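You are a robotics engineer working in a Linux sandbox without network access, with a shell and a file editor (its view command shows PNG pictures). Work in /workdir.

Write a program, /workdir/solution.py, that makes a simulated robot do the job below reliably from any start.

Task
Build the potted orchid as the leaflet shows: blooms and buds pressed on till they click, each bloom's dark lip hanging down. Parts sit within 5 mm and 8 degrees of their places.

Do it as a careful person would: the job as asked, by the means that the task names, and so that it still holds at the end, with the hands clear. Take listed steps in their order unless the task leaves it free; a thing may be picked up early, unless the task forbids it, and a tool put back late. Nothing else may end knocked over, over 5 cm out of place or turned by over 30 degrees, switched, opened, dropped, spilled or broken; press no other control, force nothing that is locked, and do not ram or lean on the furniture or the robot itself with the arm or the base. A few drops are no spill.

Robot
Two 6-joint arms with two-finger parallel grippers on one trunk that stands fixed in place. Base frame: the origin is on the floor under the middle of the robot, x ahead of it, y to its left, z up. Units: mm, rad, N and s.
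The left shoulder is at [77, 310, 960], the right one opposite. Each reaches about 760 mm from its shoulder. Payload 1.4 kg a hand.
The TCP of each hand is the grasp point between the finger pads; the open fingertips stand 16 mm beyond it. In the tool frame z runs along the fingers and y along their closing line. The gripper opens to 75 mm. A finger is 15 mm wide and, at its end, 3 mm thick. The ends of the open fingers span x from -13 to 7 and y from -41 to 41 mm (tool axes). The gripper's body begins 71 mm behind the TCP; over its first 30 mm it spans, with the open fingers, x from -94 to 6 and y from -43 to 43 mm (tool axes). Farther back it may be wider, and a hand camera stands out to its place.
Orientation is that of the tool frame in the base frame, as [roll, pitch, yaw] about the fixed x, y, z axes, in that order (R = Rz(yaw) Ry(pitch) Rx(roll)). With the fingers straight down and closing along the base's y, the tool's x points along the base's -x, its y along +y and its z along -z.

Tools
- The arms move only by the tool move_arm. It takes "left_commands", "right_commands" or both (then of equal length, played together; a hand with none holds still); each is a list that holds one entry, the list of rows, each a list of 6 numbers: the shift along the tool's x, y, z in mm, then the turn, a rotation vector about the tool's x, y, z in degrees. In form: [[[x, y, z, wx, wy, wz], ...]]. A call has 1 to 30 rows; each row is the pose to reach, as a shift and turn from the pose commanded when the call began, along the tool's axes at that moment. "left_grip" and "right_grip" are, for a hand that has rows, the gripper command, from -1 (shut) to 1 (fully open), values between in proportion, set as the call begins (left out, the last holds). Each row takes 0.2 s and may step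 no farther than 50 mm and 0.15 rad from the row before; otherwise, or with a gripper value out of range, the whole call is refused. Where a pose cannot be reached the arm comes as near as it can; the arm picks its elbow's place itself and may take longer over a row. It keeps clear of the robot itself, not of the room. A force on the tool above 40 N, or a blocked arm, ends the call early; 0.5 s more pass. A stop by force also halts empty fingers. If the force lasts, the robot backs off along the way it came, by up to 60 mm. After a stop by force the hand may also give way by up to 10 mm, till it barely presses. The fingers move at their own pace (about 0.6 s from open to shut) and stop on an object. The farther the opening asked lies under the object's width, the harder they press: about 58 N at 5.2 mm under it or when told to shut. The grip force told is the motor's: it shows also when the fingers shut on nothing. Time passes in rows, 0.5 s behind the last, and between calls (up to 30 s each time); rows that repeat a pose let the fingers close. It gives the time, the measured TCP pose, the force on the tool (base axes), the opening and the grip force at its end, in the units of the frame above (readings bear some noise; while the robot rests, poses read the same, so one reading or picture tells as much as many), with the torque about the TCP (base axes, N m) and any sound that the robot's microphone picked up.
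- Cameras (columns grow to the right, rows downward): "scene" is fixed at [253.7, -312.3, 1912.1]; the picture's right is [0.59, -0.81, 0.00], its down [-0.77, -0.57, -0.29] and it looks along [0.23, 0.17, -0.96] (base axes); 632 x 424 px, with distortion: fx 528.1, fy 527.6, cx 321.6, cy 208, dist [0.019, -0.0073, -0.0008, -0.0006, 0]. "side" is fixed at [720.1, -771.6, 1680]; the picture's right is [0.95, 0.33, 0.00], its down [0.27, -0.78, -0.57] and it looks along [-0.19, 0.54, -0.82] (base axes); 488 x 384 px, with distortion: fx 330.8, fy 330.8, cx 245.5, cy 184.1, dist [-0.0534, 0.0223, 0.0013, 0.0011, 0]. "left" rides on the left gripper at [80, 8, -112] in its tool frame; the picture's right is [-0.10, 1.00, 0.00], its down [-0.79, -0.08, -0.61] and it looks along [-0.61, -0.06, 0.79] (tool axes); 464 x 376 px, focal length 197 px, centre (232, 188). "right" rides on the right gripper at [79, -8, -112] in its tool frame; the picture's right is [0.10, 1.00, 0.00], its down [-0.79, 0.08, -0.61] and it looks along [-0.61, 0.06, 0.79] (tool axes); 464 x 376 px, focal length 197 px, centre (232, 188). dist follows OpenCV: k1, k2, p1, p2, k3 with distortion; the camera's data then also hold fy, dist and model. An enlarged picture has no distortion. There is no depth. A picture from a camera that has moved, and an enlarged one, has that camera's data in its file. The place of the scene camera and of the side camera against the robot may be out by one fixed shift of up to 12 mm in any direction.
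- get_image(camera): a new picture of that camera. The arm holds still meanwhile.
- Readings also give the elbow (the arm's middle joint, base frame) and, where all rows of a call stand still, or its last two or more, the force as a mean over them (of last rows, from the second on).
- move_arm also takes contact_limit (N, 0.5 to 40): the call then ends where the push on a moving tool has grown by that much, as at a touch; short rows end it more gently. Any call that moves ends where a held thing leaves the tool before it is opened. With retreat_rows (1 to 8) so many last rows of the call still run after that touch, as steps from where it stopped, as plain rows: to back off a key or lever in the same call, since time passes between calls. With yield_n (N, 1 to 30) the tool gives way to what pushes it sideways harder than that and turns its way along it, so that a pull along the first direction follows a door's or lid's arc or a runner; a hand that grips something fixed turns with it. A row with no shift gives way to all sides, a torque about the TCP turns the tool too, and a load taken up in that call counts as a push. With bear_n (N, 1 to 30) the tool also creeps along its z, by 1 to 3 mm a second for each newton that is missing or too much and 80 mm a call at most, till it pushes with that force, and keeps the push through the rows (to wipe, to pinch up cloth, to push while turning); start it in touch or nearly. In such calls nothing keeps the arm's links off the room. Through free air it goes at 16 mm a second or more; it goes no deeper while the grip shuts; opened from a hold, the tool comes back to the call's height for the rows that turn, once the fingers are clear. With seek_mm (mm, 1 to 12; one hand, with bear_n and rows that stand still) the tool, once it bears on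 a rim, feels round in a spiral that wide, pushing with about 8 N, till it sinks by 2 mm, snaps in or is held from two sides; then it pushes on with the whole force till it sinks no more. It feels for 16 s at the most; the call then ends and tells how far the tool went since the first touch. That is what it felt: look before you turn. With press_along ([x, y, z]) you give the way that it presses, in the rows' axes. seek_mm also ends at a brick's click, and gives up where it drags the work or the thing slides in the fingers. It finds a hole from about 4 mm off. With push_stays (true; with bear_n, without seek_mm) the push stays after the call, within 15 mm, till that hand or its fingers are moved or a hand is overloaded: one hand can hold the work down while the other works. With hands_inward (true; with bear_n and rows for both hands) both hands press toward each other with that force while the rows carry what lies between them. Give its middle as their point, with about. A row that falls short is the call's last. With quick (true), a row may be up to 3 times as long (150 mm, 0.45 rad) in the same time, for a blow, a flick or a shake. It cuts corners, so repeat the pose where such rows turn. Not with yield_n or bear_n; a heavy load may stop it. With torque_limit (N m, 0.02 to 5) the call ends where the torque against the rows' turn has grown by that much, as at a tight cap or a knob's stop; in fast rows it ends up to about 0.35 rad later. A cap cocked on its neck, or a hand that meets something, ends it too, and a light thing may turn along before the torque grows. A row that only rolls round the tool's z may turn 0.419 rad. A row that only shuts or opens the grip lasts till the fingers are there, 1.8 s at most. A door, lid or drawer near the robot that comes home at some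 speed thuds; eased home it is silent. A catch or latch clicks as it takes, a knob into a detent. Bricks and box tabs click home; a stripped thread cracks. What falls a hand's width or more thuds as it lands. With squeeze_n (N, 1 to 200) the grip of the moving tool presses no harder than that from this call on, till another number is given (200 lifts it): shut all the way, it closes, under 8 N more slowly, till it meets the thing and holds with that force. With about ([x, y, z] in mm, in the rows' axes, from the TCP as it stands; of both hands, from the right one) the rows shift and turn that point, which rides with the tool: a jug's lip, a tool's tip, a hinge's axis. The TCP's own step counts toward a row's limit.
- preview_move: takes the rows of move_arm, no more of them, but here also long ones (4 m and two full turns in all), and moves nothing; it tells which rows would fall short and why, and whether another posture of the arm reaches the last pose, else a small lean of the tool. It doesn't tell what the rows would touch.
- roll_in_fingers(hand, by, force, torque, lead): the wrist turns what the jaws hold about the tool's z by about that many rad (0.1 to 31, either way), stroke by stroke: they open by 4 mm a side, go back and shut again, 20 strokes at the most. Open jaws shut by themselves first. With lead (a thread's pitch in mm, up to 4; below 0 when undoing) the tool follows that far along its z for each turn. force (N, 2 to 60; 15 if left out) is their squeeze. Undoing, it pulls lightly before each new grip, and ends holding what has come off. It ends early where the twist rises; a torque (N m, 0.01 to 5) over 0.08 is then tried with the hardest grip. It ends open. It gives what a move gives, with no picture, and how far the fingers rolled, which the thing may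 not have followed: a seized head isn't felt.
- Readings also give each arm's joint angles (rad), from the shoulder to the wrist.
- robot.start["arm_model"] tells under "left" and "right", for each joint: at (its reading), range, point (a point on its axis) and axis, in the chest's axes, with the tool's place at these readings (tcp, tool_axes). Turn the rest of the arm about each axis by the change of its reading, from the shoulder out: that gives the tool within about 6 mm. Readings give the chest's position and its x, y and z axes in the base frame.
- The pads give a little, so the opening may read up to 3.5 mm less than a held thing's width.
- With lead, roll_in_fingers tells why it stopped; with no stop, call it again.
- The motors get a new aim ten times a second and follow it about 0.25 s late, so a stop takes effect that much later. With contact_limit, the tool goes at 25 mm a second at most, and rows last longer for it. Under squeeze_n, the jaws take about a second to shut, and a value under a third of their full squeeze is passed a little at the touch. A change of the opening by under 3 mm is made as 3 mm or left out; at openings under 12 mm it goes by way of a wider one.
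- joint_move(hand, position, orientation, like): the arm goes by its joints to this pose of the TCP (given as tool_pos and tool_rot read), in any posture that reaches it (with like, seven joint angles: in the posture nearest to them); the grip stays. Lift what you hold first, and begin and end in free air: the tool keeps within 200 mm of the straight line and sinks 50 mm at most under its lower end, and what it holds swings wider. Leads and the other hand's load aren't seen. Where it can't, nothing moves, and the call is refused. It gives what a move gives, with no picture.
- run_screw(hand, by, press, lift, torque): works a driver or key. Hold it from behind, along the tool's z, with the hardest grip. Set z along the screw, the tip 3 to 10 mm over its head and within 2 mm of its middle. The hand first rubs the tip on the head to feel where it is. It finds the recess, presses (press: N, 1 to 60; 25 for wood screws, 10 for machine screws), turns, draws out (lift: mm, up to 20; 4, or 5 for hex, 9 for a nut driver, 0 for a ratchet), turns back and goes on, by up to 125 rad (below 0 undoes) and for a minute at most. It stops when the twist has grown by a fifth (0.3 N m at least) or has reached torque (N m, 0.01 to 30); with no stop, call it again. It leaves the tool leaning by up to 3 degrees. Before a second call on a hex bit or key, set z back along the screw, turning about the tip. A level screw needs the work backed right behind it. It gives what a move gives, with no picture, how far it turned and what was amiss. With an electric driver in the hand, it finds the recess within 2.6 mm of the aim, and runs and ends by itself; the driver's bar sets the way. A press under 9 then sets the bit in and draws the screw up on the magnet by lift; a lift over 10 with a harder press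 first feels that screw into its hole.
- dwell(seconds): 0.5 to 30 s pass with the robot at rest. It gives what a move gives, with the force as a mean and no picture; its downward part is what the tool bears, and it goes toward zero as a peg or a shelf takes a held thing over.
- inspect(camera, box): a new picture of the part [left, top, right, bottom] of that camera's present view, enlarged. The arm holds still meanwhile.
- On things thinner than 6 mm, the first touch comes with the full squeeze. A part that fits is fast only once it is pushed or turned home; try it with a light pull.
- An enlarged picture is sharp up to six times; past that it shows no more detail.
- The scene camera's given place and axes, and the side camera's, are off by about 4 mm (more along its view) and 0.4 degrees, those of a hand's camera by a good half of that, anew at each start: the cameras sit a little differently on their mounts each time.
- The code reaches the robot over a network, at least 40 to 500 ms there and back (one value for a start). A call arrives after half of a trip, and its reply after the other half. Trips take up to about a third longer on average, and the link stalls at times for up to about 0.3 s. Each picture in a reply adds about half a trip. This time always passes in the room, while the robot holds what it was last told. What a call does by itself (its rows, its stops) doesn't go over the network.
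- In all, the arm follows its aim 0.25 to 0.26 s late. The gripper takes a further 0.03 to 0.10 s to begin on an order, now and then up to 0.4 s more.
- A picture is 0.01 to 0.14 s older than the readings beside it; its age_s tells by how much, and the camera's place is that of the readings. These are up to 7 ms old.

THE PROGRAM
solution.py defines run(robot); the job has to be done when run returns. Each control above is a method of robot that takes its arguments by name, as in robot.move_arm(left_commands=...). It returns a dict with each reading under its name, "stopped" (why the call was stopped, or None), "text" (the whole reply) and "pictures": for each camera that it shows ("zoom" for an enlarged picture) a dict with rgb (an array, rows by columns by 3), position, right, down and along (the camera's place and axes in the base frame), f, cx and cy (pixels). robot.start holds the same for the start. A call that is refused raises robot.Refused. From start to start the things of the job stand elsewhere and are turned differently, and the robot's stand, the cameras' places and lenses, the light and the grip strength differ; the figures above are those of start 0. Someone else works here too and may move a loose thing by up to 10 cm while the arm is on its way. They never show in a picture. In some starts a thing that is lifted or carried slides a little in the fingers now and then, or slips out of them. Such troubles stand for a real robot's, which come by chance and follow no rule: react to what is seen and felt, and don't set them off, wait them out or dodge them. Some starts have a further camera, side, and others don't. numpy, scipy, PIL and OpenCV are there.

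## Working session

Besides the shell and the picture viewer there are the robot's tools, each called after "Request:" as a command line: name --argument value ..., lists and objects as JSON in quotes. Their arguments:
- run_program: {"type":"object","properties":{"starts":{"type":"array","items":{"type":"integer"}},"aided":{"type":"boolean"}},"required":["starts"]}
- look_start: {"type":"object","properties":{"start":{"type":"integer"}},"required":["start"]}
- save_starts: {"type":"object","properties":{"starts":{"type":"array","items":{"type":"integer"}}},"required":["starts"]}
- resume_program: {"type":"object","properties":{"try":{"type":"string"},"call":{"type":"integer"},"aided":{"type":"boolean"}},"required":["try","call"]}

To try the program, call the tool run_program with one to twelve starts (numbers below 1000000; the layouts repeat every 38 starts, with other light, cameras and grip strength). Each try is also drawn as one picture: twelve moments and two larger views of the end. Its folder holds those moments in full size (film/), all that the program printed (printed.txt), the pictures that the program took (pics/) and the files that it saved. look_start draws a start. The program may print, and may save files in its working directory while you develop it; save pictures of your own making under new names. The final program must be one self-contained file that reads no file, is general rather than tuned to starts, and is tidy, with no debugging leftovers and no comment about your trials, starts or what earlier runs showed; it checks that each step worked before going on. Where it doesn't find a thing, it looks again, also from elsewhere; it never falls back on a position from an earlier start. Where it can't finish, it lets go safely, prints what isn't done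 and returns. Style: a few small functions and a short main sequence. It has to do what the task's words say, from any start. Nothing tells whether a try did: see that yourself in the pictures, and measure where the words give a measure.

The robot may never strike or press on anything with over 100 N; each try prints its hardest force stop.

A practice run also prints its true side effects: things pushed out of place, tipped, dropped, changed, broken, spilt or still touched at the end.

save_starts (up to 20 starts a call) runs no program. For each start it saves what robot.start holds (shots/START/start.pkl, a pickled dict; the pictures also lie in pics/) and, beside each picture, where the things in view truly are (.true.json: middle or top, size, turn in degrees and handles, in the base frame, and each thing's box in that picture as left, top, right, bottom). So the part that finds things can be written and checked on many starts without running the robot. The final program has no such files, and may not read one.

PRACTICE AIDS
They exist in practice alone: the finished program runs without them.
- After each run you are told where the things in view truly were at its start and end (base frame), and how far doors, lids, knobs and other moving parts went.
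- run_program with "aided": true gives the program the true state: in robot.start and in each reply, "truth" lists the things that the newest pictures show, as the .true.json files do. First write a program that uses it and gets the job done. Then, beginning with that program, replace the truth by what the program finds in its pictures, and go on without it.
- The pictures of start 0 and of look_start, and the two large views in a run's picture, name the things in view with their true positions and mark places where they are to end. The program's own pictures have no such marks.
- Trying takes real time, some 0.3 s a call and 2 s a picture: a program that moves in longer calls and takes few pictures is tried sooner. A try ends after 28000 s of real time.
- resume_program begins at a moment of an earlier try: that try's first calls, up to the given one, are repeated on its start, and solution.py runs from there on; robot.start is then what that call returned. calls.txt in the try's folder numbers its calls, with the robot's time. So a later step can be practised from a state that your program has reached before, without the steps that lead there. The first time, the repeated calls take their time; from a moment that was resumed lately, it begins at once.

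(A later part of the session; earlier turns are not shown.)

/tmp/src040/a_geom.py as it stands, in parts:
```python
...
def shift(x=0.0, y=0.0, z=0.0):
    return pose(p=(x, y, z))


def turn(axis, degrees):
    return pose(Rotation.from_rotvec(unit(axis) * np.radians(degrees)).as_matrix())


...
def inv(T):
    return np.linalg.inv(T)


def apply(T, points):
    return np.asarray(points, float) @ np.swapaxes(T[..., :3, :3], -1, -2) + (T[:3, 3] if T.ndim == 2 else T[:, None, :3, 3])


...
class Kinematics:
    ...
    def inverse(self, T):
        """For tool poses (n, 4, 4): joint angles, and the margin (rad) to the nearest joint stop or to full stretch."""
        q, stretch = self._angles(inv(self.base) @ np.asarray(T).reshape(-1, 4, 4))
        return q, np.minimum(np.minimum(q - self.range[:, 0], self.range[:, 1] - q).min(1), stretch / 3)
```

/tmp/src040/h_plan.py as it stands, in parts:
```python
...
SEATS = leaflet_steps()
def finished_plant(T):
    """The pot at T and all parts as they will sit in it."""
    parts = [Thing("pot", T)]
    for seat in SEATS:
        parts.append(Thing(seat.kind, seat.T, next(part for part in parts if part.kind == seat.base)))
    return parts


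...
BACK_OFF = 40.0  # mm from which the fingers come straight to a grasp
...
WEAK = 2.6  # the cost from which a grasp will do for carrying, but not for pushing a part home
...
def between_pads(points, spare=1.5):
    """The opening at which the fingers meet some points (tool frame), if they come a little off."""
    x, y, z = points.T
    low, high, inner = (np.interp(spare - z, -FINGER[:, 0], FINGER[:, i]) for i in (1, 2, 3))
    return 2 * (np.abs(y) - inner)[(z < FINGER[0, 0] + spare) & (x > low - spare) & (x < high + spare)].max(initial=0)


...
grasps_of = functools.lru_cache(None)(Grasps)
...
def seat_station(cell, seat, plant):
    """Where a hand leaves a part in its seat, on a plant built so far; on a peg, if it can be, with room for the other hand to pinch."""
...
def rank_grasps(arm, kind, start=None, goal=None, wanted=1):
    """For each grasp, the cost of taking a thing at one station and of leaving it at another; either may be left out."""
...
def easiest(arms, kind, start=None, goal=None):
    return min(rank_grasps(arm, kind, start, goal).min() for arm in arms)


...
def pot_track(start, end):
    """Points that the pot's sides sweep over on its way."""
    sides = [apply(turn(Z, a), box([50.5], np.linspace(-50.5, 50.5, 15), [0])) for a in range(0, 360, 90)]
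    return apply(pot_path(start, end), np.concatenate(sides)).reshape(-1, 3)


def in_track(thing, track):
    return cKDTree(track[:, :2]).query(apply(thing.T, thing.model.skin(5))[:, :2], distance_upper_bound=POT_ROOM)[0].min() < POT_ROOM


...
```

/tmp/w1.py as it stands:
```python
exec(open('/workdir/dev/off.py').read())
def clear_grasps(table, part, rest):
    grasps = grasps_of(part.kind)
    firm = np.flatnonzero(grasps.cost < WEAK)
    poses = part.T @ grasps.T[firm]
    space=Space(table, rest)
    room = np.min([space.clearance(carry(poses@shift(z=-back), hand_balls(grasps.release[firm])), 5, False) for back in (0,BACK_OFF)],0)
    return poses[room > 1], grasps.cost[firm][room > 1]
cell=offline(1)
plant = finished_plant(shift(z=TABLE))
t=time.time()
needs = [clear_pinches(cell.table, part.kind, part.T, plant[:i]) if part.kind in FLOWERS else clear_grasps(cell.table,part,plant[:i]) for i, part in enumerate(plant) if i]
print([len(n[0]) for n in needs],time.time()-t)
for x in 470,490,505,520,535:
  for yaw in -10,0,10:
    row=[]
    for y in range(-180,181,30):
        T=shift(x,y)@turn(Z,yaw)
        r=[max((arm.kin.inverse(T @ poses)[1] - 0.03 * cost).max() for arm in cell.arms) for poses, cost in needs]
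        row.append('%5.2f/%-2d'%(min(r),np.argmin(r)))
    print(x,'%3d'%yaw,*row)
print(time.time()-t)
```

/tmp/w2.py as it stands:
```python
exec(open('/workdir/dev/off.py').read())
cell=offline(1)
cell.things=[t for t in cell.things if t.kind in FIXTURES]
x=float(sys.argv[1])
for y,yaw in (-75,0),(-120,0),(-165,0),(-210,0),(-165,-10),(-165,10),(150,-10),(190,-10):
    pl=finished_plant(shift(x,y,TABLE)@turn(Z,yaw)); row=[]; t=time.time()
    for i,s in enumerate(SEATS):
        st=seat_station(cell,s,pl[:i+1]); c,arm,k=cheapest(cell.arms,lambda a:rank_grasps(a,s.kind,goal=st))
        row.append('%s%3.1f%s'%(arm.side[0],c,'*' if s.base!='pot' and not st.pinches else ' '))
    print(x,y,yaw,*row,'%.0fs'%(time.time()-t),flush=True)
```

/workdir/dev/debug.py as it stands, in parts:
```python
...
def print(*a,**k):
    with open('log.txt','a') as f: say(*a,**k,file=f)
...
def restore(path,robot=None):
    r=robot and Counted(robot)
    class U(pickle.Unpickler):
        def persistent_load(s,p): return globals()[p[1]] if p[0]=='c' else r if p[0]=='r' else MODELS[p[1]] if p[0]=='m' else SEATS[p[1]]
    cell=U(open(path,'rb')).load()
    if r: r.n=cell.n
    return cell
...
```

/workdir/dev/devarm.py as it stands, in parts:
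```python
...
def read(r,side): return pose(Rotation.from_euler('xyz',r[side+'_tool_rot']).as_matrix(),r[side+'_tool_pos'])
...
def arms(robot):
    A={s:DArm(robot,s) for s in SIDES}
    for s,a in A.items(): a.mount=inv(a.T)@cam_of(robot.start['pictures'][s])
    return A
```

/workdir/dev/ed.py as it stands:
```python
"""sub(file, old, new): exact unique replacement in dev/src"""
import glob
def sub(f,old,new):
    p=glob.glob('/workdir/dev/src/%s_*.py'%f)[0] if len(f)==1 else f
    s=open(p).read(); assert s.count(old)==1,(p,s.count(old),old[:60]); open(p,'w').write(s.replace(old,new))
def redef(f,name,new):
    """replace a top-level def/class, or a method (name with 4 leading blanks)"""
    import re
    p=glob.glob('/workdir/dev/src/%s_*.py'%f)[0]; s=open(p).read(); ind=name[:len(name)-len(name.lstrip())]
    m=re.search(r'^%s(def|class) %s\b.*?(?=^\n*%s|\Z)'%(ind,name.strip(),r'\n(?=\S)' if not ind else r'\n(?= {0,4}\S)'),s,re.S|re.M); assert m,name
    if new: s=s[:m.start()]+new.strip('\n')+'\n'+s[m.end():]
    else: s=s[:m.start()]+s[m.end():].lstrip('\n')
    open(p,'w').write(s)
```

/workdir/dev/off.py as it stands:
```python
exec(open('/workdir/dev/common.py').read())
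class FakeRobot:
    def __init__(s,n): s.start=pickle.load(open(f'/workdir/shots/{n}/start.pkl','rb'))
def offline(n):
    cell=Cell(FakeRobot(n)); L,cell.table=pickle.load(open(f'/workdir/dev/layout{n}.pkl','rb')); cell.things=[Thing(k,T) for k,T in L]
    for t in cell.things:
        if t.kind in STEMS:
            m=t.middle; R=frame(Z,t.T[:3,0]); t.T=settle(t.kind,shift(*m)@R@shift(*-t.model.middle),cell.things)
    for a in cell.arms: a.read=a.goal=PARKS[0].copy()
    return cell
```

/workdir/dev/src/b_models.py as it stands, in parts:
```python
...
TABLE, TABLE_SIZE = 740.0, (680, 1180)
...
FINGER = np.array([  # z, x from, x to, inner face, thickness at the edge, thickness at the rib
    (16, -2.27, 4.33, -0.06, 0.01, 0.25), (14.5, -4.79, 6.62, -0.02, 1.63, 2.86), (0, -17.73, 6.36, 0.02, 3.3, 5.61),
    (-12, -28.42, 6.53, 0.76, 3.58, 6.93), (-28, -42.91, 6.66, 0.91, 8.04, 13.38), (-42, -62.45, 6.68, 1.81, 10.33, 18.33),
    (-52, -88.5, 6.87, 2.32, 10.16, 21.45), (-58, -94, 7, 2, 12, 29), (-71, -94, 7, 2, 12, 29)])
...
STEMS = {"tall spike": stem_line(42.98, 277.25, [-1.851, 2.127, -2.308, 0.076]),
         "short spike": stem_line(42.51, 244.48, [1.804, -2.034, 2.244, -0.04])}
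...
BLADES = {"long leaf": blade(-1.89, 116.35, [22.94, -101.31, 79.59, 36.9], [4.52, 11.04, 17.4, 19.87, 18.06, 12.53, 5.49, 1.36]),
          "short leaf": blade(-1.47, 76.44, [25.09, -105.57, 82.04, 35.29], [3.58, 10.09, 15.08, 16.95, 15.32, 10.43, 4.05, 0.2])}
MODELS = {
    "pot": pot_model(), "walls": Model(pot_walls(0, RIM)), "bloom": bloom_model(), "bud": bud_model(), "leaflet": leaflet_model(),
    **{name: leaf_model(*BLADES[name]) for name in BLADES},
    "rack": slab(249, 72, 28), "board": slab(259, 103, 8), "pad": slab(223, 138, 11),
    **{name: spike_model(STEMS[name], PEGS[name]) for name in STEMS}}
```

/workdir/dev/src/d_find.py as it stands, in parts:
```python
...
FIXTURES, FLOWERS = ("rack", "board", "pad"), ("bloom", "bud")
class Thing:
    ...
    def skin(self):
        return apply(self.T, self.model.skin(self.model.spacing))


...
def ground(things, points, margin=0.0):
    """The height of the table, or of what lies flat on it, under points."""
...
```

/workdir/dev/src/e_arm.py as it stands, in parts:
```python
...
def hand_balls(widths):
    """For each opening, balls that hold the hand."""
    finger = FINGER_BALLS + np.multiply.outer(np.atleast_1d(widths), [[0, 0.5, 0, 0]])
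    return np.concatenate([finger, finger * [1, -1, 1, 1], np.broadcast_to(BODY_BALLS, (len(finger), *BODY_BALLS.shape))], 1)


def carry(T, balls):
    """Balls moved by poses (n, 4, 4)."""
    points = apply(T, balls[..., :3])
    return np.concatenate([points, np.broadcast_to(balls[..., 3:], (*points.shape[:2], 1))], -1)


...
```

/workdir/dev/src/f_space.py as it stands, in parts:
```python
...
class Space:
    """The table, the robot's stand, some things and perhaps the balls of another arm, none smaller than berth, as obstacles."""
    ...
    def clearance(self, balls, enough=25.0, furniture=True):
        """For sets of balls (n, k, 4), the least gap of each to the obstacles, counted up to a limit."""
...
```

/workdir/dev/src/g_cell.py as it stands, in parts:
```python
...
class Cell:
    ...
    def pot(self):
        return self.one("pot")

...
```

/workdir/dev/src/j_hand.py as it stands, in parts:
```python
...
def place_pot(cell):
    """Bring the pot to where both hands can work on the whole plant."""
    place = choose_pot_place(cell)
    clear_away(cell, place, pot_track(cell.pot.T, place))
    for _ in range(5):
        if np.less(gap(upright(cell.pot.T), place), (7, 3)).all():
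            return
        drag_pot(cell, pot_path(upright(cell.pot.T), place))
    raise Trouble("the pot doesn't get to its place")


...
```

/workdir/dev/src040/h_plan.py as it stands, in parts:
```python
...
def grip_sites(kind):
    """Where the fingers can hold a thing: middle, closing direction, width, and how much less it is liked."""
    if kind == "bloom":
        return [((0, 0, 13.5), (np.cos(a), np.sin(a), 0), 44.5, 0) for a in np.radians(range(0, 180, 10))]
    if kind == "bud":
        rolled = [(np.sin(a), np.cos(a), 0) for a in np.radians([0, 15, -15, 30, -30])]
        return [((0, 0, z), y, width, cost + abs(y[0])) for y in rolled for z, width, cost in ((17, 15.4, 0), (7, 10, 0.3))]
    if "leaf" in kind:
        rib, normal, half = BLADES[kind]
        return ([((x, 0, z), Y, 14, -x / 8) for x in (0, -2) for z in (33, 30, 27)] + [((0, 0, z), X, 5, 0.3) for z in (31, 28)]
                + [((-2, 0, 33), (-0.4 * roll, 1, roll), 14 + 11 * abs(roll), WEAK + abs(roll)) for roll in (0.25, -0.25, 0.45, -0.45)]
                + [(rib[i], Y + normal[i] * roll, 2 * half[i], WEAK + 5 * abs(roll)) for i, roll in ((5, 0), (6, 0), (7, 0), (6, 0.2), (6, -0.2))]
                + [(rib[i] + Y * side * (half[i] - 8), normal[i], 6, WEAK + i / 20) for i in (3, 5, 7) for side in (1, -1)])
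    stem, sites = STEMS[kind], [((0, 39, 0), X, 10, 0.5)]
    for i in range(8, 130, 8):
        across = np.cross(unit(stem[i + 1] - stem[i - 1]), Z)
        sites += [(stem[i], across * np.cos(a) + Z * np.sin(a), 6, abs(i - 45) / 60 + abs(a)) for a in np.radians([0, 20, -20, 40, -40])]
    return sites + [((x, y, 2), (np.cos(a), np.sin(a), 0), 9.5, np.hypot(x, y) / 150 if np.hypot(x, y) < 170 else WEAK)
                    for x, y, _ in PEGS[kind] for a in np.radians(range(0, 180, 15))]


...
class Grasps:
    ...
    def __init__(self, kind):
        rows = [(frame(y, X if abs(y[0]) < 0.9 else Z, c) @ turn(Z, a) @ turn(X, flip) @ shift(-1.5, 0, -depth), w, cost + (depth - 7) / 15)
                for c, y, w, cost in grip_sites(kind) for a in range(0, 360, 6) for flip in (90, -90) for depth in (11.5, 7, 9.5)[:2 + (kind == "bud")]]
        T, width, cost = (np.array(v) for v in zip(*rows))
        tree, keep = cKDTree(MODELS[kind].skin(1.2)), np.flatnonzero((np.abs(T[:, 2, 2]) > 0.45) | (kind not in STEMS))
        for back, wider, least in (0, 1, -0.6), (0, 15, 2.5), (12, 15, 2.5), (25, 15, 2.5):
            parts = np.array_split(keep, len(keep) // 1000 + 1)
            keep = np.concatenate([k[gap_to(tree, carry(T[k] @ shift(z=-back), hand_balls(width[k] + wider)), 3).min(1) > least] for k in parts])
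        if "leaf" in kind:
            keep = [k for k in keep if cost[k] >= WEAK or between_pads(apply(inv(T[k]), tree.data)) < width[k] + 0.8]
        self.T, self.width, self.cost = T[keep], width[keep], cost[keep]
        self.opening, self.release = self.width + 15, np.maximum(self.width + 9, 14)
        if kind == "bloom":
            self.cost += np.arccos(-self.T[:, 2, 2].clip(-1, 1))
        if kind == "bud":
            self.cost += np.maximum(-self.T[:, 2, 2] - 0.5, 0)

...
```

```bash
cd /workdir; sed -i 's/^for y,yaw in .*/for y,yaw in (-135,-10),(-135,-20),(-165,-20),(-195,-10),(-195,-20),(-195,-30),(-105,-10):/' /tmp/w2.py; python /tmp/w2.py 520 > /tmp/w2a.txt & python /tmp/w2.py 470 > /tmp/w2b.txt; wait; cat /tmp/w2a.txt /tmp/w2b.txt
```

```text
520.0 -135 -10 r0.3  r0.8  r0.3  r2.4  l0.2  l0.7  l0.1  l0.4  l0.3  l0.2  l0.2  l0.4  l0.2  l0.8  l0.4  l0.1  l0.2  l0.1  l2.6  54s
520.0 -135 -20 r0.3  r0.7  l0.3  r2.4  l0.2  l0.6  l0.0  l0.2  l0.4  l0.0  l0.2  l0.5  l0.2  l1.2  l0.7  l0.2  l0.3  l0.0  l1.2  19s
520.0 -165 -20 r0.3  r0.6  r0.3  r1.6  l0.2  l0.6  l0.0  l0.1  l0.3  l0.1  l0.2  l0.3  l0.2  l0.8  l0.7  l0.2  l0.1  l0.1  l1.3  18s
520.0 -195 -10 r0.3  r0.5  r0.3  r1.5  l0.2  l0.1  l0.0  l0.1  l0.4  l0.0  l0.2  l0.2  r0.2  l0.7  l0.4  l0.5  l0.9  l1.7  r0.0* 29s
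520.0 -195 -20 r0.3  r0.5  r0.3  r1.4  l0.2  l0.6  l0.1  l0.0  l0.3  l0.0  l0.2  l0.2  r0.2  l0.7  l0.5  l0.1  l0.3  l0.5  l1.8  24s
520.0 -195 -30 r0.3  r0.4  r0.3  r1.4  l0.2  l0.4  l0.0  l0.2  l0.3  l0.1  l0.2  l0.8  l0.2  l0.7  l0.7  l0.4  l0.2  l0.0  l1.2  15s
520.0 -105 -10 r0.3  r1.6  l0.3  r4.0  l0.2  l1.0  l0.3  l0.5  l0.3  l0.4  l0.3  l0.5  l0.2  l1.3  l1.0  l0.1  l0.1  l0.0  l1.3  32s
470.0 -135 -10 r0.3  r0.1  l0.3  r0.4  l0.2  l0.9  l0.4  l0.6  l0.3  r0.2  r0.1  l0.1  l0.2  l0.8  l0.4  l0.1  l0.3  l0.0  l1.4  53s
470.0 -135 -20 r0.3  r0.2  l0.3  r0.3  l0.2  l1.4  l0.2  l0.5  l0.4  l0.5  l0.2  l0.1  l0.2  l1.6  l1.1  l0.2  l0.2  l0.0  l1.2  30s
470.0 -165 -20 r0.3  r0.0  l0.3  r0.2  l0.2  l1.2  l0.0  l0.5  l0.4  l0.4  l0.2  l0.0  l0.2  l1.1  l0.7  l0.2  l0.1  l0.0  l1.2  29s
470.0 -195 -10 r0.3  r0.0  r0.3  r0.2  l0.2  l0.3  l0.0  l0.3  l0.4  l0.2  r0.2  l0.0  l0.4  l0.6  l0.6  l0.1  l0.6  l0.9  l2.7  25s
470.0 -195 -20 r0.3  r0.0  r0.3  r0.2  l0.2  l0.9  l0.1  l0.3  l0.3  l0.0  l0.2  l0.0  l0.2  l0.8  l0.7  l0.1  l0.3  l0.1  l1.4  30s
470.0 -195 -30 r0.3  r0.0  r0.3  r0.2  l0.2  l0.6  l0.0  l0.3  l0.3  l0.1  l0.2  l0.1  l0.2  l1.1  l0.7  l0.3  l0.1  l0.0  l1.2  16s
470.0 -105 -10 r0.3  r0.2  l0.3  r0.5  l0.2  l1.3  l0.6  l0.7  l0.3  r0.0  l0.2  l0.1  l0.2  l1.6  l1.1  l0.1  l0.1  l0.0  l1.2  31s
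```

```bash
cd /workdir; cat > /tmp/w2.py <<'E'
exec(open('/workdir/dev/off.py').read())
cell=offline(1)
cell.things=[t for t in cell.things if t.kind in FIXTURES]
x=float(sys.argv[1])
for y,yaw in (-90,0),(-120,0),(-135,-10),(-150,-15),(-165,-10),(-180,-20):
    pl=finished_plant(shift(x,y,TABLE)@turn(Z,yaw)); row=[]; t=time.time()
    for i,s in enumerate(SEATS):
        st=seat_station(cell,s,pl[:i+1]); c=[min(rank_grasps(a,s.kind,goal=st).min(),9.9) for a in cell.arms]
        row.append('%3.1f/%3.1f%s'%(*c,'*' if s.base!='pot' and not st.pinches else ' '))
    print('%.0f %4d %3d'%(x,y,yaw),*row,flush=True)
E
python /tmp/w2.py 520 > /tmp/w2a.txt & python /tmp/w2.py 470 > /tmp/w2b.txt; wait; cat /tmp/w2a.txt /tmp/w2b.txt; python dev/g8.py /tmp/lay.png 0 1 2 3 4 5 6 7 8 9 10 11
```

```text
520  -90   0 9.9/0.3  9.9/1.7  0.3/0.3  9.9/4.1  0.2/0.3  0.6/9.9  0.2/2.0  0.7/9.9  0.4/0.3  0.6/0.1  0.3/0.1  0.7/1.0  0.2/0.2  0.7/9.9  0.6/9.9  0.2/9.9  0.5/2.1  0.6/9.9  3.4/9.9 
520 -120   0 9.9/0.3  9.9/0.9  0.4/0.3  9.9/2.5  0.2/0.3  0.3/9.9  0.0/2.2  0.3/9.9  0.5/0.4  0.2/0.3  0.3/0.1  0.4/1.0  0.2/0.2  0.7/9.9  0.5/9.9  0.3/9.9  0.6/2.2  1.0/9.9  3.6/9.9 
520 -135 -10 9.9/0.3  9.9/0.8  0.4/0.3  9.9/2.4  0.2/0.3  0.8/9.9  0.1/9.9  0.4/0.9  0.3/0.5  0.4/0.2  0.2/0.4  0.4/2.0  0.2/0.2  0.8/9.9  0.5/9.9  0.1/9.9  0.2/2.6  0.1/9.9  2.8/9.9 
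520 -150 -15 9.9/0.3  9.9/0.7  0.4/0.3  9.9/2.3  0.2/0.3  0.8/9.9  0.0/9.9  0.2/9.9  0.3/2.0  0.0/9.9  0.2/0.6  0.3/2.2  0.2/0.2  0.8/9.9  0.4/9.9  0.1/9.9  0.2/2.7  0.1/9.9  1.7/9.9 
520 -165 -10 9.9/0.3  9.9/0.6  0.7/0.3  9.9/1.7  0.2/0.3  0.4/9.9  0.2/9.9  0.0/9.9  0.4/0.6  0.0/0.4  0.2/0.4  0.3/2.3  0.4/0.2  0.7/9.9  0.3/9.9  0.1/9.9  0.6/2.8  0.9/9.9  1.0/0.0*
520 -180 -20 9.9/0.3  9.9/0.5  0.7/0.3  9.9/1.5  0.2/0.3  0.7/1.5  0.0/9.9  0.2/9.9  0.3/9.9  0.1/9.9  0.2/0.7  0.3/9.9  0.2/0.2  0.8/9.9  0.4/9.9  0.1/9.9  0.1/9.9  0.3/9.9  1.5/9.9 
470  -90   0 9.9/0.3  9.9/0.3  0.3/0.3  9.9/1.2  0.3/0.3  0.7/9.9  0.5/1.8  0.8/3.8  0.4/0.5  0.5/0.3  0.2/0.1  0.2/1.0  0.2/0.2  0.7/9.9  0.4/9.9  0.1/9.9  0.5/2.3  0.1/9.9  2.1/9.9 
470 -120   0 9.9/0.3  9.9/0.2  0.3/0.3  9.9/0.5  0.2/0.3  0.4/9.9  0.2/1.9  0.6/9.9  0.4/0.5  0.5/0.5  0.3/0.1  0.1/1.0  0.2/0.4  0.6/9.9  0.4/9.9  0.1/9.9  0.5/2.3  0.6/9.9  0.3/0.0*
470 -135 -10 9.9/0.3  9.9/0.1  0.3/0.3  9.9/0.4  0.2/0.3  0.9/9.9  0.2/2.0  0.6/9.9  0.4/0.6  0.7/0.2  0.2/0.1  0.1/1.9  0.2/0.2  0.8/9.9  0.5/9.9  0.1/9.9  0.2/2.3  0.0/9.9  0.2/0.0*
470 -150 -15 9.9/0.3  9.9/0.1  0.3/0.3  9.9/0.3  0.2/0.3  1.0/9.9  0.2/2.1  0.5/0.7  0.3/0.9  0.5/0.2  0.2/0.3  0.0/1.7  0.2/0.2  1.0/9.9  0.9/9.9  0.1/9.9  0.2/2.4  0.0/9.9  1.3/9.9 
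470 -165 -10 9.9/0.3  9.9/0.0  0.4/0.3  9.9/0.2  0.2/0.3  0.6/9.9  0.2/2.2  0.3/9.9  0.4/0.6  0.3/0.7  0.2/0.2  0.0/1.0  0.2/0.4  0.7/9.9  0.4/9.9  0.1/9.9  0.4/2.5  0.2/9.9  2.5/9.9 
470 -180 -20 9.9/0.3  9.9/0.0  0.3/0.3  9.9/0.2  0.2/0.3  1.0/9.9  0.0/9.9  0.4/9.9  0.3/1.8  0.3/9.9  0.2/0.7  0.0/1.8  0.2/0.2  1.1/9.9  0.4/9.9  0.1/9.9  0.1/2.6  0.0/9.9  1.2/9.9 
0 [633. -43.] -> [ 524. -150.] 0 ['long leaf', 'short leaf'] 9s
1 [621.  76.] -> [ 523. -105.] -5 ['short spike', 'long leaf', 'short leaf', 'short leaf'] 8s
2 [487.  -3.] -> [438. -75.] 0 ['bloom', 'long leaf'] 9s
3 [576. -94.] -> [ 489. -120.] 0 ['long leaf', 'short leaf'] 9s
4 [593. 111.] -> [470. -75.] 0 ['bloom', 'short spike', 'long leaf'] 10s
5 [473.  44.] -> [466. -75.] 0 [] 10s
6 [594. -46.] -> [ 500. -150.] 0 ['bloom', 'short leaf', 'short leaf'] 9s
7 [578. -58.] -> [ 487. -120.] 0 ['bloom'] 11s
8 [595. -50.] -> [ 489. -120.] 0 ['bloom', 'long leaf', 'short leaf'] 9s
9 [506. -87.] -> [ 484. -105.] 0 [] 10s
10 [520.  22.] -> [430. -75.] 0 ['short spike'] 10s
11 [615.  48.] -> [486. -45.] -10 ['bloom', 'long leaf'] 9s
```

View /tmp/lay.png

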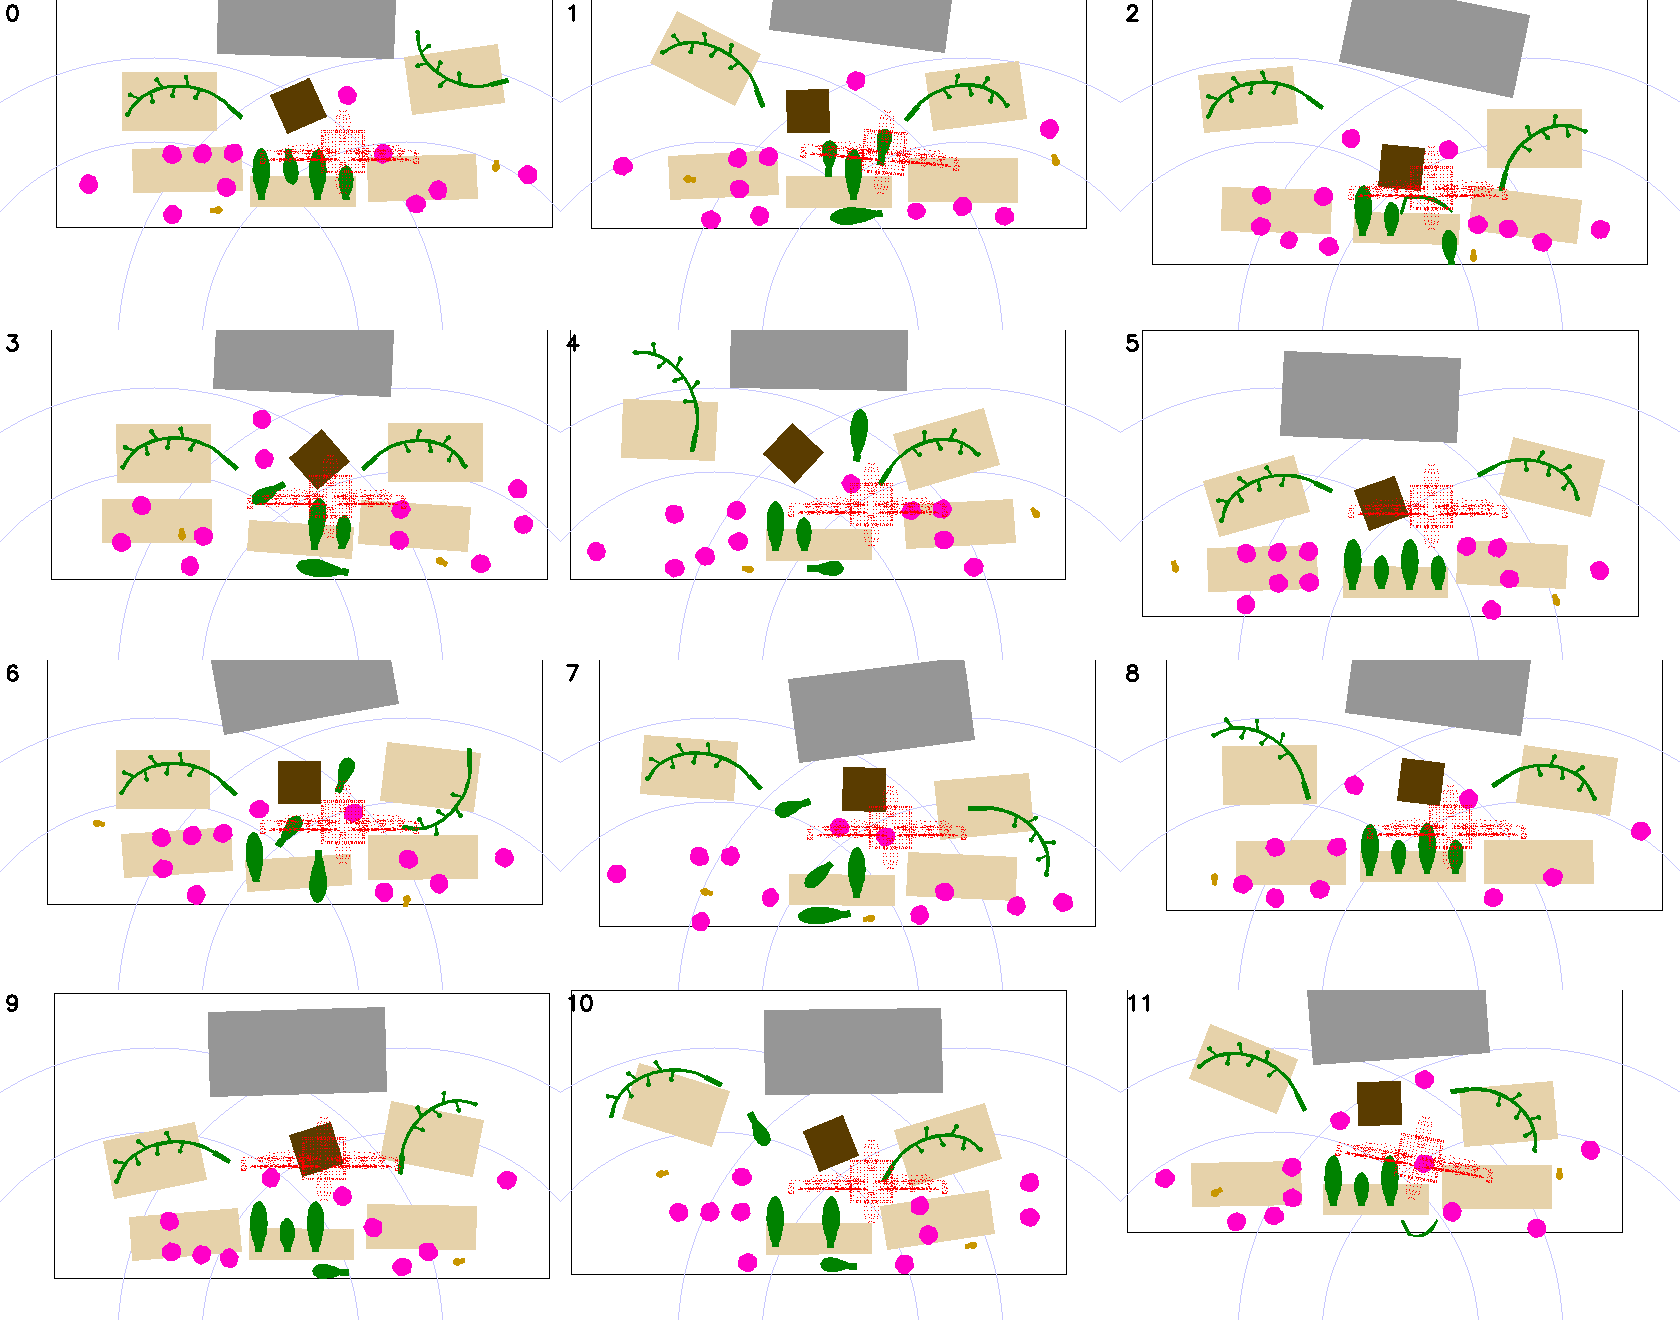

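```bash
cd /workdir; cat > /tmp/w3.py <<'E'
exec(open('/workdir/dev/common.py').read())
exec(open('/tmp/w1.py').read().split('\n',1)[1].split('cell=')[0])
cell=restore('/workdir/runs/040_start1/c_place_pot.pkl'); cell.missed=[]
print(cell.table,[(t.kind,apply(t.T,t.model.vertices)[:,:2].min(0),apply(t.T,t.model.vertices)[:,:2].max(0)) for t in cell.things if t.kind in FIXTURES])
print([a.offsets for a in cell.arms], cell.arms[1].kin.range.T)
plant = finished_plant(shift(z=TABLE))
for i in 2,4:
  poses,cost=clear_grasps(cell.table,plant[i],plant[:i])
  for y,yaw in (-120,0),(-120,-10),(-120,10),(-120,-30),(-120,30),(90,0):
    T=shift(518,y)@turn(Z,yaw); arm=cell.arms[int(y<0)]
    q,m=arm.kin.inverse(T@poses); k=m.argmax(); print(i,y,yaw,'margin %.3f'%m[k],'q',q[k],'z',poses[k][:3,2],'y',poses[k][:3,1],'p',poses[k][:3,3],cost[k].round(2))
g=grasps_of('short leaf'); f=g.cost<WEAK
for w in 14,5:
    k=f&(g.width==w); print(w,k.sum(),sorted(set(np.round(np.degrees(np.arctan2(g.T[k][:,int(w==5),2],-g.T[k][:,2,2]))).astype(int).tolist())))
print(BLADES['short leaf'][0].round(1),BLADES['short leaf'][2].round(1))
E
python /tmp/w3.py; sed -n 1,75p dev/src/e_arm.py
```

```text
[[ 344.03 -587.98]
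 [1024.03  592.02]] [('pad', array([ 576.14, -444.09]), array([ 741.71, -205.18])), ('board', array([ 403.68, -421.44]), array([ 507.23, -162.23])), ('pad', array([633.03, 186.87]), array([857.78, 448.3 ])), ('board', array([413.39, 148.76]), array([528.35, 412.28])), ('rack', array([ 392.5 , -121.37]), array([464.8 , 127.72]))]
[array([-0.06,  0.02, -0.02,  0.13,  0.02, -0.  ]), array([ 0.06,  0.01, -0.  , -0.06, -0.01, -0.  ])] [[-2.53 -1.53  0.03 -1.54  0.03 -2.06]
 [ 3.02  2.06  3.05  1.47  3.1   2.06]]
2 -120 0 margin 0.110 q [ 0.41  1.11  0.72  1.28  1.47 -1.21] z [ 0.    0.1  -0.99] y [-1. -0. -0.] p [  0.   -31.71 831.59] 0.55
2 -120 -10 margin 0.121 q [ 0.41  1.09  0.75  1.25  1.48 -1.04] z [ 0.    0.1  -0.99] y [-1. -0. -0.] p [  0.   -31.71 831.59] 0.55
2 -120 10 margin 0.098 q [ 0.41  1.12  0.68  1.31  1.46 -1.39] z [ 0.    0.1  -0.99] y [-1. -0. -0.] p [  0.   -31.71 831.59] 0.55
2 -120 -30 margin 0.137 q [ 0.41  1.06  0.8   1.19  1.5  -0.69] z [ 0.    0.1  -0.99] y [-1. -0. -0.] p [  0.   -31.71 831.59] 0.55
2 -120 30 margin 0.147 q [ 0.54  1.1   0.83  1.2   1.88 -1.61] z [ 0.   -0.31 -0.95] y [-1. -0. -0.] p [  0.   -30.41 832.19] 0.0
2 90 0 margin 0.160 q [0.25 0.85 1.28 0.91 1.27 1.89] z [ 0.   -0.31 -0.95] y [-1. -0. -0.] p [  0.   -27.02 833.47] 0.55
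4 -120 0 margin -0.069 q [0.41 1.36 0.24 1.54 1.57 0.35] z [-0. -0. -1.] y [ 0.  1. -0.] p [-24.5   0.  831.5] 0.55
4 -120 -10 margin -0.070 q [0.4  1.36 0.24 1.54 1.57 0.52] z [-0. -0. -1.] y [ 0.  1. -0.] p [-24.5   0.  831.5] 0.55
4 -120 10 margin -0.069 q [0.41 1.36 0.24 1.54 1.57 0.18] z [-0. -0. -1.] y [ 0.  1. -0.] p [-24.5   0.  831.5] 0.55
4 -120 -30 margin -0.071 q [0.39 1.36 0.24 1.55 1.57 0.86] z [-0. -0. -1.] y [ 0.  1. -0.] p [-24.5   0.  831.5] 0.55
4 -120 30 margin -0.070 q [ 0.43  1.36  0.24  1.54  1.57 -0.15] z [-0. -0. -1.] y [ 0.  1. -0.] p [-24.5   0.  831.5] 0.55
4 90 0 margin 0.116 q [0.36 1.09 0.74 1.31 1.57 0.42] z [-0. -0. -1.] y [ 0.  1. -0.] p [-24.5   0.  831.5] 0.55
14 828 [-180, -174, -168, -162, -156, -150, -144, -138, -132, -126, -120, -114, -108, -102, -96, -90, -84, -6, 0, 6, 12, 18, 24, 30, 36, 42, 48, 54, 60, 66, 72, 78, 84, 90, 96, 102, 108, 114, 120, 126, 132, 138, 144, 150, 156, 162, 168, 174, 180]
5 79 [-174, -168, -162, -156, -150, -144, -138, -132, -126, -120, -114, -108, -102, -96, -90, -84, -78, -72, -66, -60, 60, 66, 72, 78, 84, 90, 96, 102, 108, 114, 120, 126, 132, 138, 144, 150, 156, 162, 168, 174, 180]
[[-1.5  0.  35.3]
 [ 3.9  0.  40.5]
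 [10.   0.  45.3]
 [17.6  0.  49.6]
 [25.3  0.  52.1]
 [32.9  0.  53.1]
 [40.6  0.  52.7]
 [48.2  0.  50.9]
 [55.1  0.  48.4]
 [61.2  0.  45.4]
 [66.6  0.  42.4]
 [70.4  0.  40. ]
 [73.4  0.  37.9]
 [75.   0.  36.9]] [ 3.6  7.  10.1 13.  15.1 16.4 17.  16.4 15.3 13.3 10.4  7.7  4.   0.2]


# ---------------------------------------------------------------- the arms

PLAY = np.array([[6.2, 5, 5, 9, 14, 11], [0, 2.1, 2.3, 8.5, 0, 0]]) / 1000  # how far friction leaves each joint behind, and more for each N m
SAG = np.array([[0, 2, 0, 0, 0, 0], [0, -0.6, -0.7, 0, 0, 0]]) / 1000  # how far each joint has to be aimed off, and more for each N m
LEVER = np.array([500, 500, 400, 250, 200, 100])  # mm of travel for each radian of a joint
STIFFNESS = np.array([80, 80, 80, 10, 10, 10]) * 1000.0  # N mm for each radian that a joint is held off its aim
FULL_WIDTH, LINK = 75.0, 44.0  # the fingers' widest opening, and the radius of the links


def finger_balls():
    """Balls (x, y, z, radius) that hold the finger whose inner face is at y = 0."""
    balls = []
    for z, r in (13.5, 2), (10, 2.2), (6, 2.5), (2, 2.8), (-3, 3), (-9, 3.4), (-16, 4.5), (-25, 6.5), (-36, 9), (-50, 12), (-62, 14):
        low, high, inner = (np.interp(-z, -FINGER[:, 0], FINGER[:, i]) for i in (1, 2, 3))
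        n = int((high - low - 2 * r) / (1.7 * r)) + 2
        balls += [(x, inner + r - 0.3, z, r + max(-z - 12, 0) / 15) for x in np.linspace(low + r, high - r, n)]
    return np.array(balls)


FINGER_BALLS = finger_balls()
BODY_BALLS = np.array([(x, y, -80, 11) for x in np.linspace(-85, -3, 7) for y in np.linspace(-35, 35, 6)]
                      + [(x, y, -96, 18) for x in np.linspace(-78, -10, 4) for y in (-30, 0, 30)]
                      + [(-44, 0, z, 38) for z in (-125, -150, -180)] + [(88, y, -122, 17) for y in (-8, 8)]
                      + [(x, 0, -126, 16) for x in (5, 32, 59)])


def hand_balls(widths):
    """For each opening, balls that hold the hand."""
    finger = FINGER_BALLS + np.multiply.outer(np.atleast_1d(widths), [[0, 0.5, 0, 0]])
    return np.concatenate([finger, finger * [1, -1, 1, 1], np.broadcast_to(BODY_BALLS, (len(finger), *BODY_BALLS.shape))], 1)


def carry(T, balls):
    """Balls moved by poses (n, 4, 4)."""
    points = apply(T, balls[..., :3])
    return np.concatenate([points, np.broadcast_to(balls[..., 3:], (*points.shape[:2], 1))], -1)


def between(A, B, share):
    """The pose that part of the way from A to B, on a straight line."""
    return A @ untwist(twist(inv(A) @ B) * share)


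def pivoted(axis, degrees):
    """A turn about the middle of the pads, in the tool frame."""
    return shift(z=9) @ turn(axis, degrees) @ shift(z=-9)


def thing_balls(model, T, radius=2.0):
    points = apply(T, model.skin(5))
    return np.c_[points, np.full(len(points), radius)]


class Trouble(Exception):
    """A step that didn't go as planned."""


class Arm:
    """One arm with its camera. Its poses and joint angles are the true ones, as far as they are calibrated."""

    def __init__(self, robot, side):
        self.robot, self.side = robot, side
        self.kin, self.nominal = Kinematics(robot.start, side), Kinematics(robot.start, side)
        self.offsets, self.backlash = np.zeros(6), 0.0
        self.trim, self.way = np.zeros(6), np.zeros(6)
        self.held, self.heard, self.adrift, self.setbacks, self.tried = None, "", False, [], []
        self.update(robot.start)
        self.goal, self.command = self.read, self.nominal.forward(self.read)
        self.mount = self.given_mount = inv(self.command) @ camera_of(robot.start["pictures"][side])

    def update(self, reply):
        self.angles = list(reply[self.side + "_joint angles"])
        T = self.nominal.forward(np.array(self.angles)[Kinematics.JOINTS])
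```

```bash
cd /workdir; cat > /tmp/w4.py <<'E'
exec(open('/workdir/dev/common.py').read())
print(FINGER)
for kind in 'short leaf','long leaf':
  pts=MODELS[kind].skin(0.7); tang=pts[(pts[:,2]<36)&(np.abs(pts[:,1])>6.5)]
  print(kind,BLADES[kind][0][:4].round(1).tolist(),BLADES[kind][2][:4])
  for x in 0,-2,-4,-6:
    for z in 33,30,27:
      row=[]
      for tilt in 0,-6,-12,-18,-24:
        for depth in 7,:
          T=shift(x,0,z)@turn(Y,-tilt)@turn(Y,180)@turn(Z,180)@shift(-1.5,0,-depth)
          p=apply(inv(T),pts); t=apply(inv(T),tang); xx,yy,zz=t.T
          low,high=(np.interp(-zz,-FINGER[:,0],FINGER[:,i]) for i in (1,2))
          ov_=((zz<FINGER[0,0])&(xx>low)&(xx<high)).sum()*0.49/2
          row.append('%4.1f/%4.1f a%3.0f tip%2.0f'%(between_pads(p,0),between_pads(p),ov_,apply(T,15.3*Z)[2]))
      print(x,z,' | '.join(row))
E
python /tmp/w4.py
```

```text
[[ 16.    -2.27   4.33  -0.06   0.01   0.25]
 [ 14.5   -4.79   6.62  -0.02   1.63   2.86]
 [  0.   -17.73   6.36   0.02   3.3    5.61]
 [-12.   -28.42   6.53   0.76   3.58   6.93]
 [-28.   -42.91   6.66   0.91   8.04  13.38]
 [-42.   -62.45   6.68   1.81  10.33  18.33]
 [-52.   -88.5    6.87   2.32  10.16  21.45]
 [-58.   -94.     7.     2.    12.    29.  ]
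 [-71.   -94.     7.     2.    12.    29.  ]]
short leaf [[-1.5, 0.0, 35.3], [3.9, 0.0, 40.5], [10.0, 0.0, 45.3], [17.6, 0.0, 49.6]] [ 3.58  6.97 10.09 13.05]
0 33 14.8/15.9 a 75 tip25 | 15.9/17.1 a 76 tip25 | 17.2/18.3 a 76 tip25 | 18.4/19.7 a 76 tip26 | 20.5/21.6 a 74 tip26
0 30 14.4/15.5 a 93 tip22 | 15.6/17.4 a 94 tip22 | 17.5/19.0 a 95 tip22 | 19.4/20.5 a 95 tip23 | 21.6/23.2 a 94 tip23
0 27 14.1/15.2 a112 tip19 | 15.8/17.5 a112 tip19 | 17.8/19.5 a113 tip19 | 20.3/21.5 a113 tip20 | 23.0/24.4 a111 tip20
-2 33 14.1/14.1 a 74 tip25 | 14.1/15.1 a 72 tip25 | 14.6/16.2 a 67 tip25 | 15.8/18.1 a 64 tip26 | 18.2/19.5 a 61 tip26
-2 30 14.1/14.1 a 92 tip22 | 14.1/15.3 a 92 tip22 | 15.4/16.6 a 87 tip22 | 16.8/19.0 a 84 tip23 | 19.5/21.0 a 81 tip23
-2 27 14.1/14.1 a110 tip19 | 14.1/15.0 a110 tip19 | 15.2/17.5 a106 tip19 | 17.9/19.4 a102 tip20 | 20.5/22.1 a 99 tip20
-4 33 14.1/14.1 a 46 tip25 | 14.1/14.1 a 43 tip25 | 14.1/14.4 a 40 tip25 | 14.0/15.5 a 38 tip26 | 15.6/17.7 a 37 tip26
-4 30 14.1/14.1 a 57 tip22 | 14.1/14.1 a 56 tip22 | 14.1/14.6 a 55 tip22 | 14.7/16.5 a 56 tip23 | 16.6/19.3 a 57 tip23
-4 27 14.1/14.1 a 67 tip19 | 14.1/14.1 a 71 tip19 | 14.1/14.9 a 75 tip19 | 15.0/17.7 a 75 tip20 | 18.9/20.4 a 77 tip20
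-6 33 14.1/14.1 a 23 tip25 | 14.1/14.1 a 20 tip25 | 14.0/14.0 a 17 tip25 | 14.0/14.0 a 16 tip26 | 14.0/14.7 a 16 tip26
-6 30 14.1/14.1 a 28 tip22 | 14.0/14.1 a 27 tip22 | 14.0/14.0 a 26 tip22 | 14.0/14.0 a 26 tip23 | 14.0/16.4 a 28 tip23
-6 27 14.1/14.1 a 34 tip19 | 14.1/14.1 a 35 tip19 | 14.0/14.1 a 37 tip19 | 14.0/14.9 a 39 tip20 | 15.5/18.5 a 46 tip20
long leaf [[-1.9, 0.0, 36.9], [6.3, 0.0, 42.0], [15.6, 0.0, 46.6], [27.2, 0.0, 50.8]] [ 4.52  7.77 11.04 14.7 ]
0 33 14.2/15.0 a 75 tip25 | 14.6/15.8 a 76 tip25 | 15.5/16.6 a 76 tip25 | 16.7/17.7 a 76 tip26 | 17.8/18.8 a 74 tip26
0 30 14.1/14.6 a 93 tip22 | 14.8/15.8 a 94 tip22 | 15.9/16.6 a 95 tip22 | 16.8/18.0 a 95 tip23 | 18.4/19.7 a 94 tip23
0 27 14.1/14.3 a112 tip19 | 14.4/15.5 a112 tip19 | 16.1/17.0 a113 tip19 | 17.4/18.7 a113 tip20 | 19.7/21.1 a111 tip20
-2 33 14.1/14.1 a 74 tip25 | 14.1/14.3 a 72 tip25 | 14.4/14.8 a 67 tip25 | 15.0/16.0 a 64 tip26 | 16.1/17.2 a 61 tip26
-2 30 14.1/14.1 a 92 tip22 | 14.1/14.1 a 92 tip22 | 14.1/15.3 a 87 tip22 | 15.4/16.5 a 84 tip23 | 16.6/17.9 a 81 tip23
-2 27 14.1/14.1 a110 tip19 | 14.1/14.2 a110 tip19 | 14.3/15.4 a106 tip19 | 16.0/17.3 a102 tip20 | 17.9/19.3 a 99 tip20
-4 33 14.1/14.1 a 46 tip25 | 14.1/14.1 a 43 tip25 | 14.1/14.1 a 40 tip25 | 14.0/14.1 a 38 tip26 | 14.2/15.5 a 37 tip26
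-4 30 14.1/14.1 a 57 tip22 | 14.1/14.1 a 56 tip22 | 14.1/14.1 a 55 tip22 | 14.1/14.3 a 56 tip23 | 15.3/16.4 a 57 tip23
-4 27 14.1/14.1 a 67 tip19 | 14.1/14.1 a 71 tip19 | 14.1/14.1 a 75 tip19 | 14.2/15.4 a 75 tip20 | 16.0/17.3 a 77 tip20
-6 33 14.1/14.1 a 23 tip25 | 14.1/14.1 a 20 tip25 | 14.0/14.0 a 17 tip25 | 14.0/14.0 a 16 tip26 | 14.0/14.0 a 16 tip26
-6 30 14.1/14.1 a 28 tip22 | 14.0/14.1 a 27 tip22 | 14.0/14.0 a 26 tip22 | 14.0/14.0 a 26 tip23 | 14.0/14.2 a 28 tip23
-6 27 14.1/14.1 a 34 tip19 | 14.1/14.1 a 35 tip19 | 14.0/14.1 a 37 tip19 | 14.0/14.0 a 39 tip20 | 14.0/15.9 a 46 tip20
```

```bash
cd /workdir; cat > /tmp/e.py <<'E'
exec(open('/workdir/dev/ed.py').read())
sub('h',"for x in (0, -2) for z in (33, 30, 27)]","for x in (0, -2, -3.5) for z in (33, 30, 27)]")
sub('h',"""            keep = [k for k in keep if cost[k] >= WEAK or between_pads(apply(inv(T[k]), tree.data)) < width[k] + 0.8]
""","""            on_blade = np.array([between_pads(apply(inv(T[k]), tree.data)) - width[k] if cost[k] < WEAK else 0 for k in keep])
            cost[keep] += np.maximum(on_blade - 0.8, 0) / 2.5
            keep = keep[on_blade < 3.5]
""")
redef('h','choose_pot_place','''
def clear_grasps(table, kind, T, rest):
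    """The firm grasps of a part seated at T that keep the hand off the rest of the plant, and their costs."""
    grasps, space = grasps_of(kind), Space(table, rest)
    room = [space.clearance(carry(T @ grasps.T @ shift(z=-back), hand_balls(grasps.release)), 5, False) for back in (0, BACK_OFF)]
    keep = (np.min(room, 0) > 1) & (grasps.cost < WEAK)
    return T @ grasps.T[keep], grasps.cost[keep]


def choose_pot_place(cell):
    """Where the pot can be dragged to so that the arms reach every leaf and pinch every peg, with few things in the way."""
    plant, fixtures = finished_plant(shift(z=TABLE)), [t for t in cell.things if t.kind in FIXTURES]
    needs = [(clear_pinches if part.kind in FLOWERS else clear_grasps)(cell.table, part.kind, part.T, plant[:i])
             for i, part in enumerate(plant) if i and part.kind not in STEMS]
    near = [t for t in cell.things if t.loose and np.linalg.norm(t.middle - cell.pot.middle) < 400 + t.model.radius]

    def blocked(start, end):
        return (ground(fixtures, pot_track(start, end), 5) > TABLE).any()

    def merit(T):
        if blocked(cell.pot.T, T):
            return -9
        y, yaw, track = T[1, 3], np.degrees(np.arcsin(T[1, 0])), pot_track(cell.pot.T, T)
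        reach = min(max((arm.kin.inverse(shift(4, 0, -TABLE) @ T @ turn(Z, off) @ poses)[1] - 0.03 * cost).max() for arm in cell.arms)
                    for poses, cost in needs for off in (-2.5, 2.5))
        effort = sum(0.02 + 0.04 * (t.kind in STEMS) for t in near if in_track(t, track)) + abs(y - cell.pot.T[1, 3]) / 8e3 + abs(yaw + 5) / 1e3
        return np.interp(reach, (-1, 0.1, 0.18), (-4, 0.1, 0.18)) - effort - np.interp(y, (-75, -30, 0), (0, 0.05, 0.15))

    places = []
    for y, yaw in itertools.product(range(-185, 126, 10), range(-20, 6, 5)):
        row = (shift(x, y, TABLE) @ turn(Z, yaw) for x in max(cell.table[0, 0] + 172, 430) + np.arange(0, 80, 4))
        places += [shift(x) @ T for T in itertools.islice((T for T in row if not blocked(T, T)), 1) for x in (0, 20, 40)]
    return max(places, key=merit)
''')
E
python /tmp/e.py; cat > /tmp/w5.py <<'E'
exec(open('/workdir/dev/off.py').read())
def rep(cell,n):
    if cell.pot.T[0,0]<0: cell.pot.T=cell.pot.T@turn(Z,180)
    t=time.time(); P=choose_pot_place(cell); tr=pot_track(cell.pot.T,P); t=time.time()-t
    out=[t.kind[:7] for t in cell.things if t.loose and in_track(t,tr)]
    cell.things=[t for t in cell.things if t.kind in FIXTURES]; pl=finished_plant(shift(5,4)@P)
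    print(n,'->',P[:2,3].round(),round(np.degrees(np.arctan2(P[1,0],P[0,0]))),out,'%.0fs'%t,['%.1f'%easiest(cell.arms,s.kind,goal=seat_station(cell,s,pl[:i+1])) for i,s in enumerate(SEATS[:4])],flush=True)
for a in sys.argv[1:]:
    if a=='r':
        cell=restore('/workdir/runs/040_start1/c_place_pot.pkl'); cell.missed=[]; rep(cell,'run1')
    else: rep(offline(int(a)),a)
E
python /tmp/w5.py r 0 1 2 3 4 5 6 7 8 > /tmp/a.txt & python /tmp/w5.py 9 10 11 12 13 14 15 16 17 18 19 > /tmp/b.txt; wait; cat /tmp/a.txt /tmp/b.txt
```

```text
run1 -> [524. -85.] 0 ['long le', 'short l', 'short l'] 28s ['0.3', '2.2', '0.3', '2.0']
0 -> [ 528. -125.] -5 ['long le', 'short l'] 21s ['0.3', '1.0', '0.3', '0.9']
1 -> [526. -85.] -5 ['long le', 'short l', 'short l'] 21s ['0.3', '1.1', '0.3', '1.2']
2 -> [438. -75.] -5 ['bloom', 'long le'] 19s ['0.3', '0.1', '0.3', '0.3']
3 -> [520. -95.] -5 ['long le'] 22s ['0.3', '0.9', '0.3', '1.0']
4 -> [468. -75.] -5 ['bloom', 'short s', 'long le'] 21s ['0.3', '0.4', '0.3', '0.4']
5 -> [450. -75.] -5 [] 24s ['0.3', '0.2', '0.3', '0.4']
6 -> [496. -65.] 0 ['short l'] 23s ['0.3', '0.8', '0.3', '0.9']
7 -> [ 490. -115.] -5 ['bloom'] 26s ['0.3', '0.5', '0.3', '0.4']
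8 -> [514. -65.] -5 ['long le'] 25s ['0.3', '1.0', '0.3', '1.2']
9 -> [470. -75.] -5 [] 27s ['0.3', '0.4', '0.3', '0.4']
10 -> [470. -35.] -5 [] 18s ['0.3', '0.6', '0.3', '0.8']
11 -> [528. -85.] 0 ['bloom', 'bloom'] 18s ['0.3', '1.3', '0.3', '1.2']
12 -> [474. -75.] -5 ['bloom'] 20s ['0.3', '0.5', '0.3', '0.5']
13 -> [450. -75.] -5 ['bloom', 'long le'] 21s ['0.3', '0.2', '0.3', '0.4']
14 -> [546.  55.] 5 ['bloom', 'tall sp', 'long le'] 11s ['1.0', '3.6', '0.3', '4.0']
15 -> [514. -65.] -5 ['bloom', 'long le', 'short l'] 21s ['0.3', '1.0', '0.3', '1.2']
16 -> [474. -85.] -10 ['bloom'] 23s ['0.3', '0.4', '0.3', '0.4']
17 -> [470. -75.] -5 ['bloom', 'long le'] 24s ['0.3', '0.4', '0.3', '0.4']
18 -> [450. -75.] -5 ['long le'] 22s ['0.3', '0.2', '0.3', '0.4']
19 -> [ 478. -115.] -5 ['bloom'] 25s ['0.3', '0.3', '0.3', '0.4']
```

```bash
cd /workdir; python dev/g8.py /tmp/lay.png 12 14 15 16 18 19
```

```text
12 [562.  37.] -> [474. -75.] -5 ['bloom'] 25s
14 [608. -59.] -> [546.  55.] 5 ['bloom', 'tall spike', 'long leaf'] 9s
15 [632.  77.] -> [514. -65.] -5 ['bloom', 'long leaf', 'short leaf'] 18s
16 [560. -73.] -> [474. -85.] -10 ['bloom'] 20s
18 [555. -23.] -> [450. -75.] -5 ['long leaf'] 19s
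19 [526.  59.] -> [ 478. -115.] -5 ['bloom'] 21s
```

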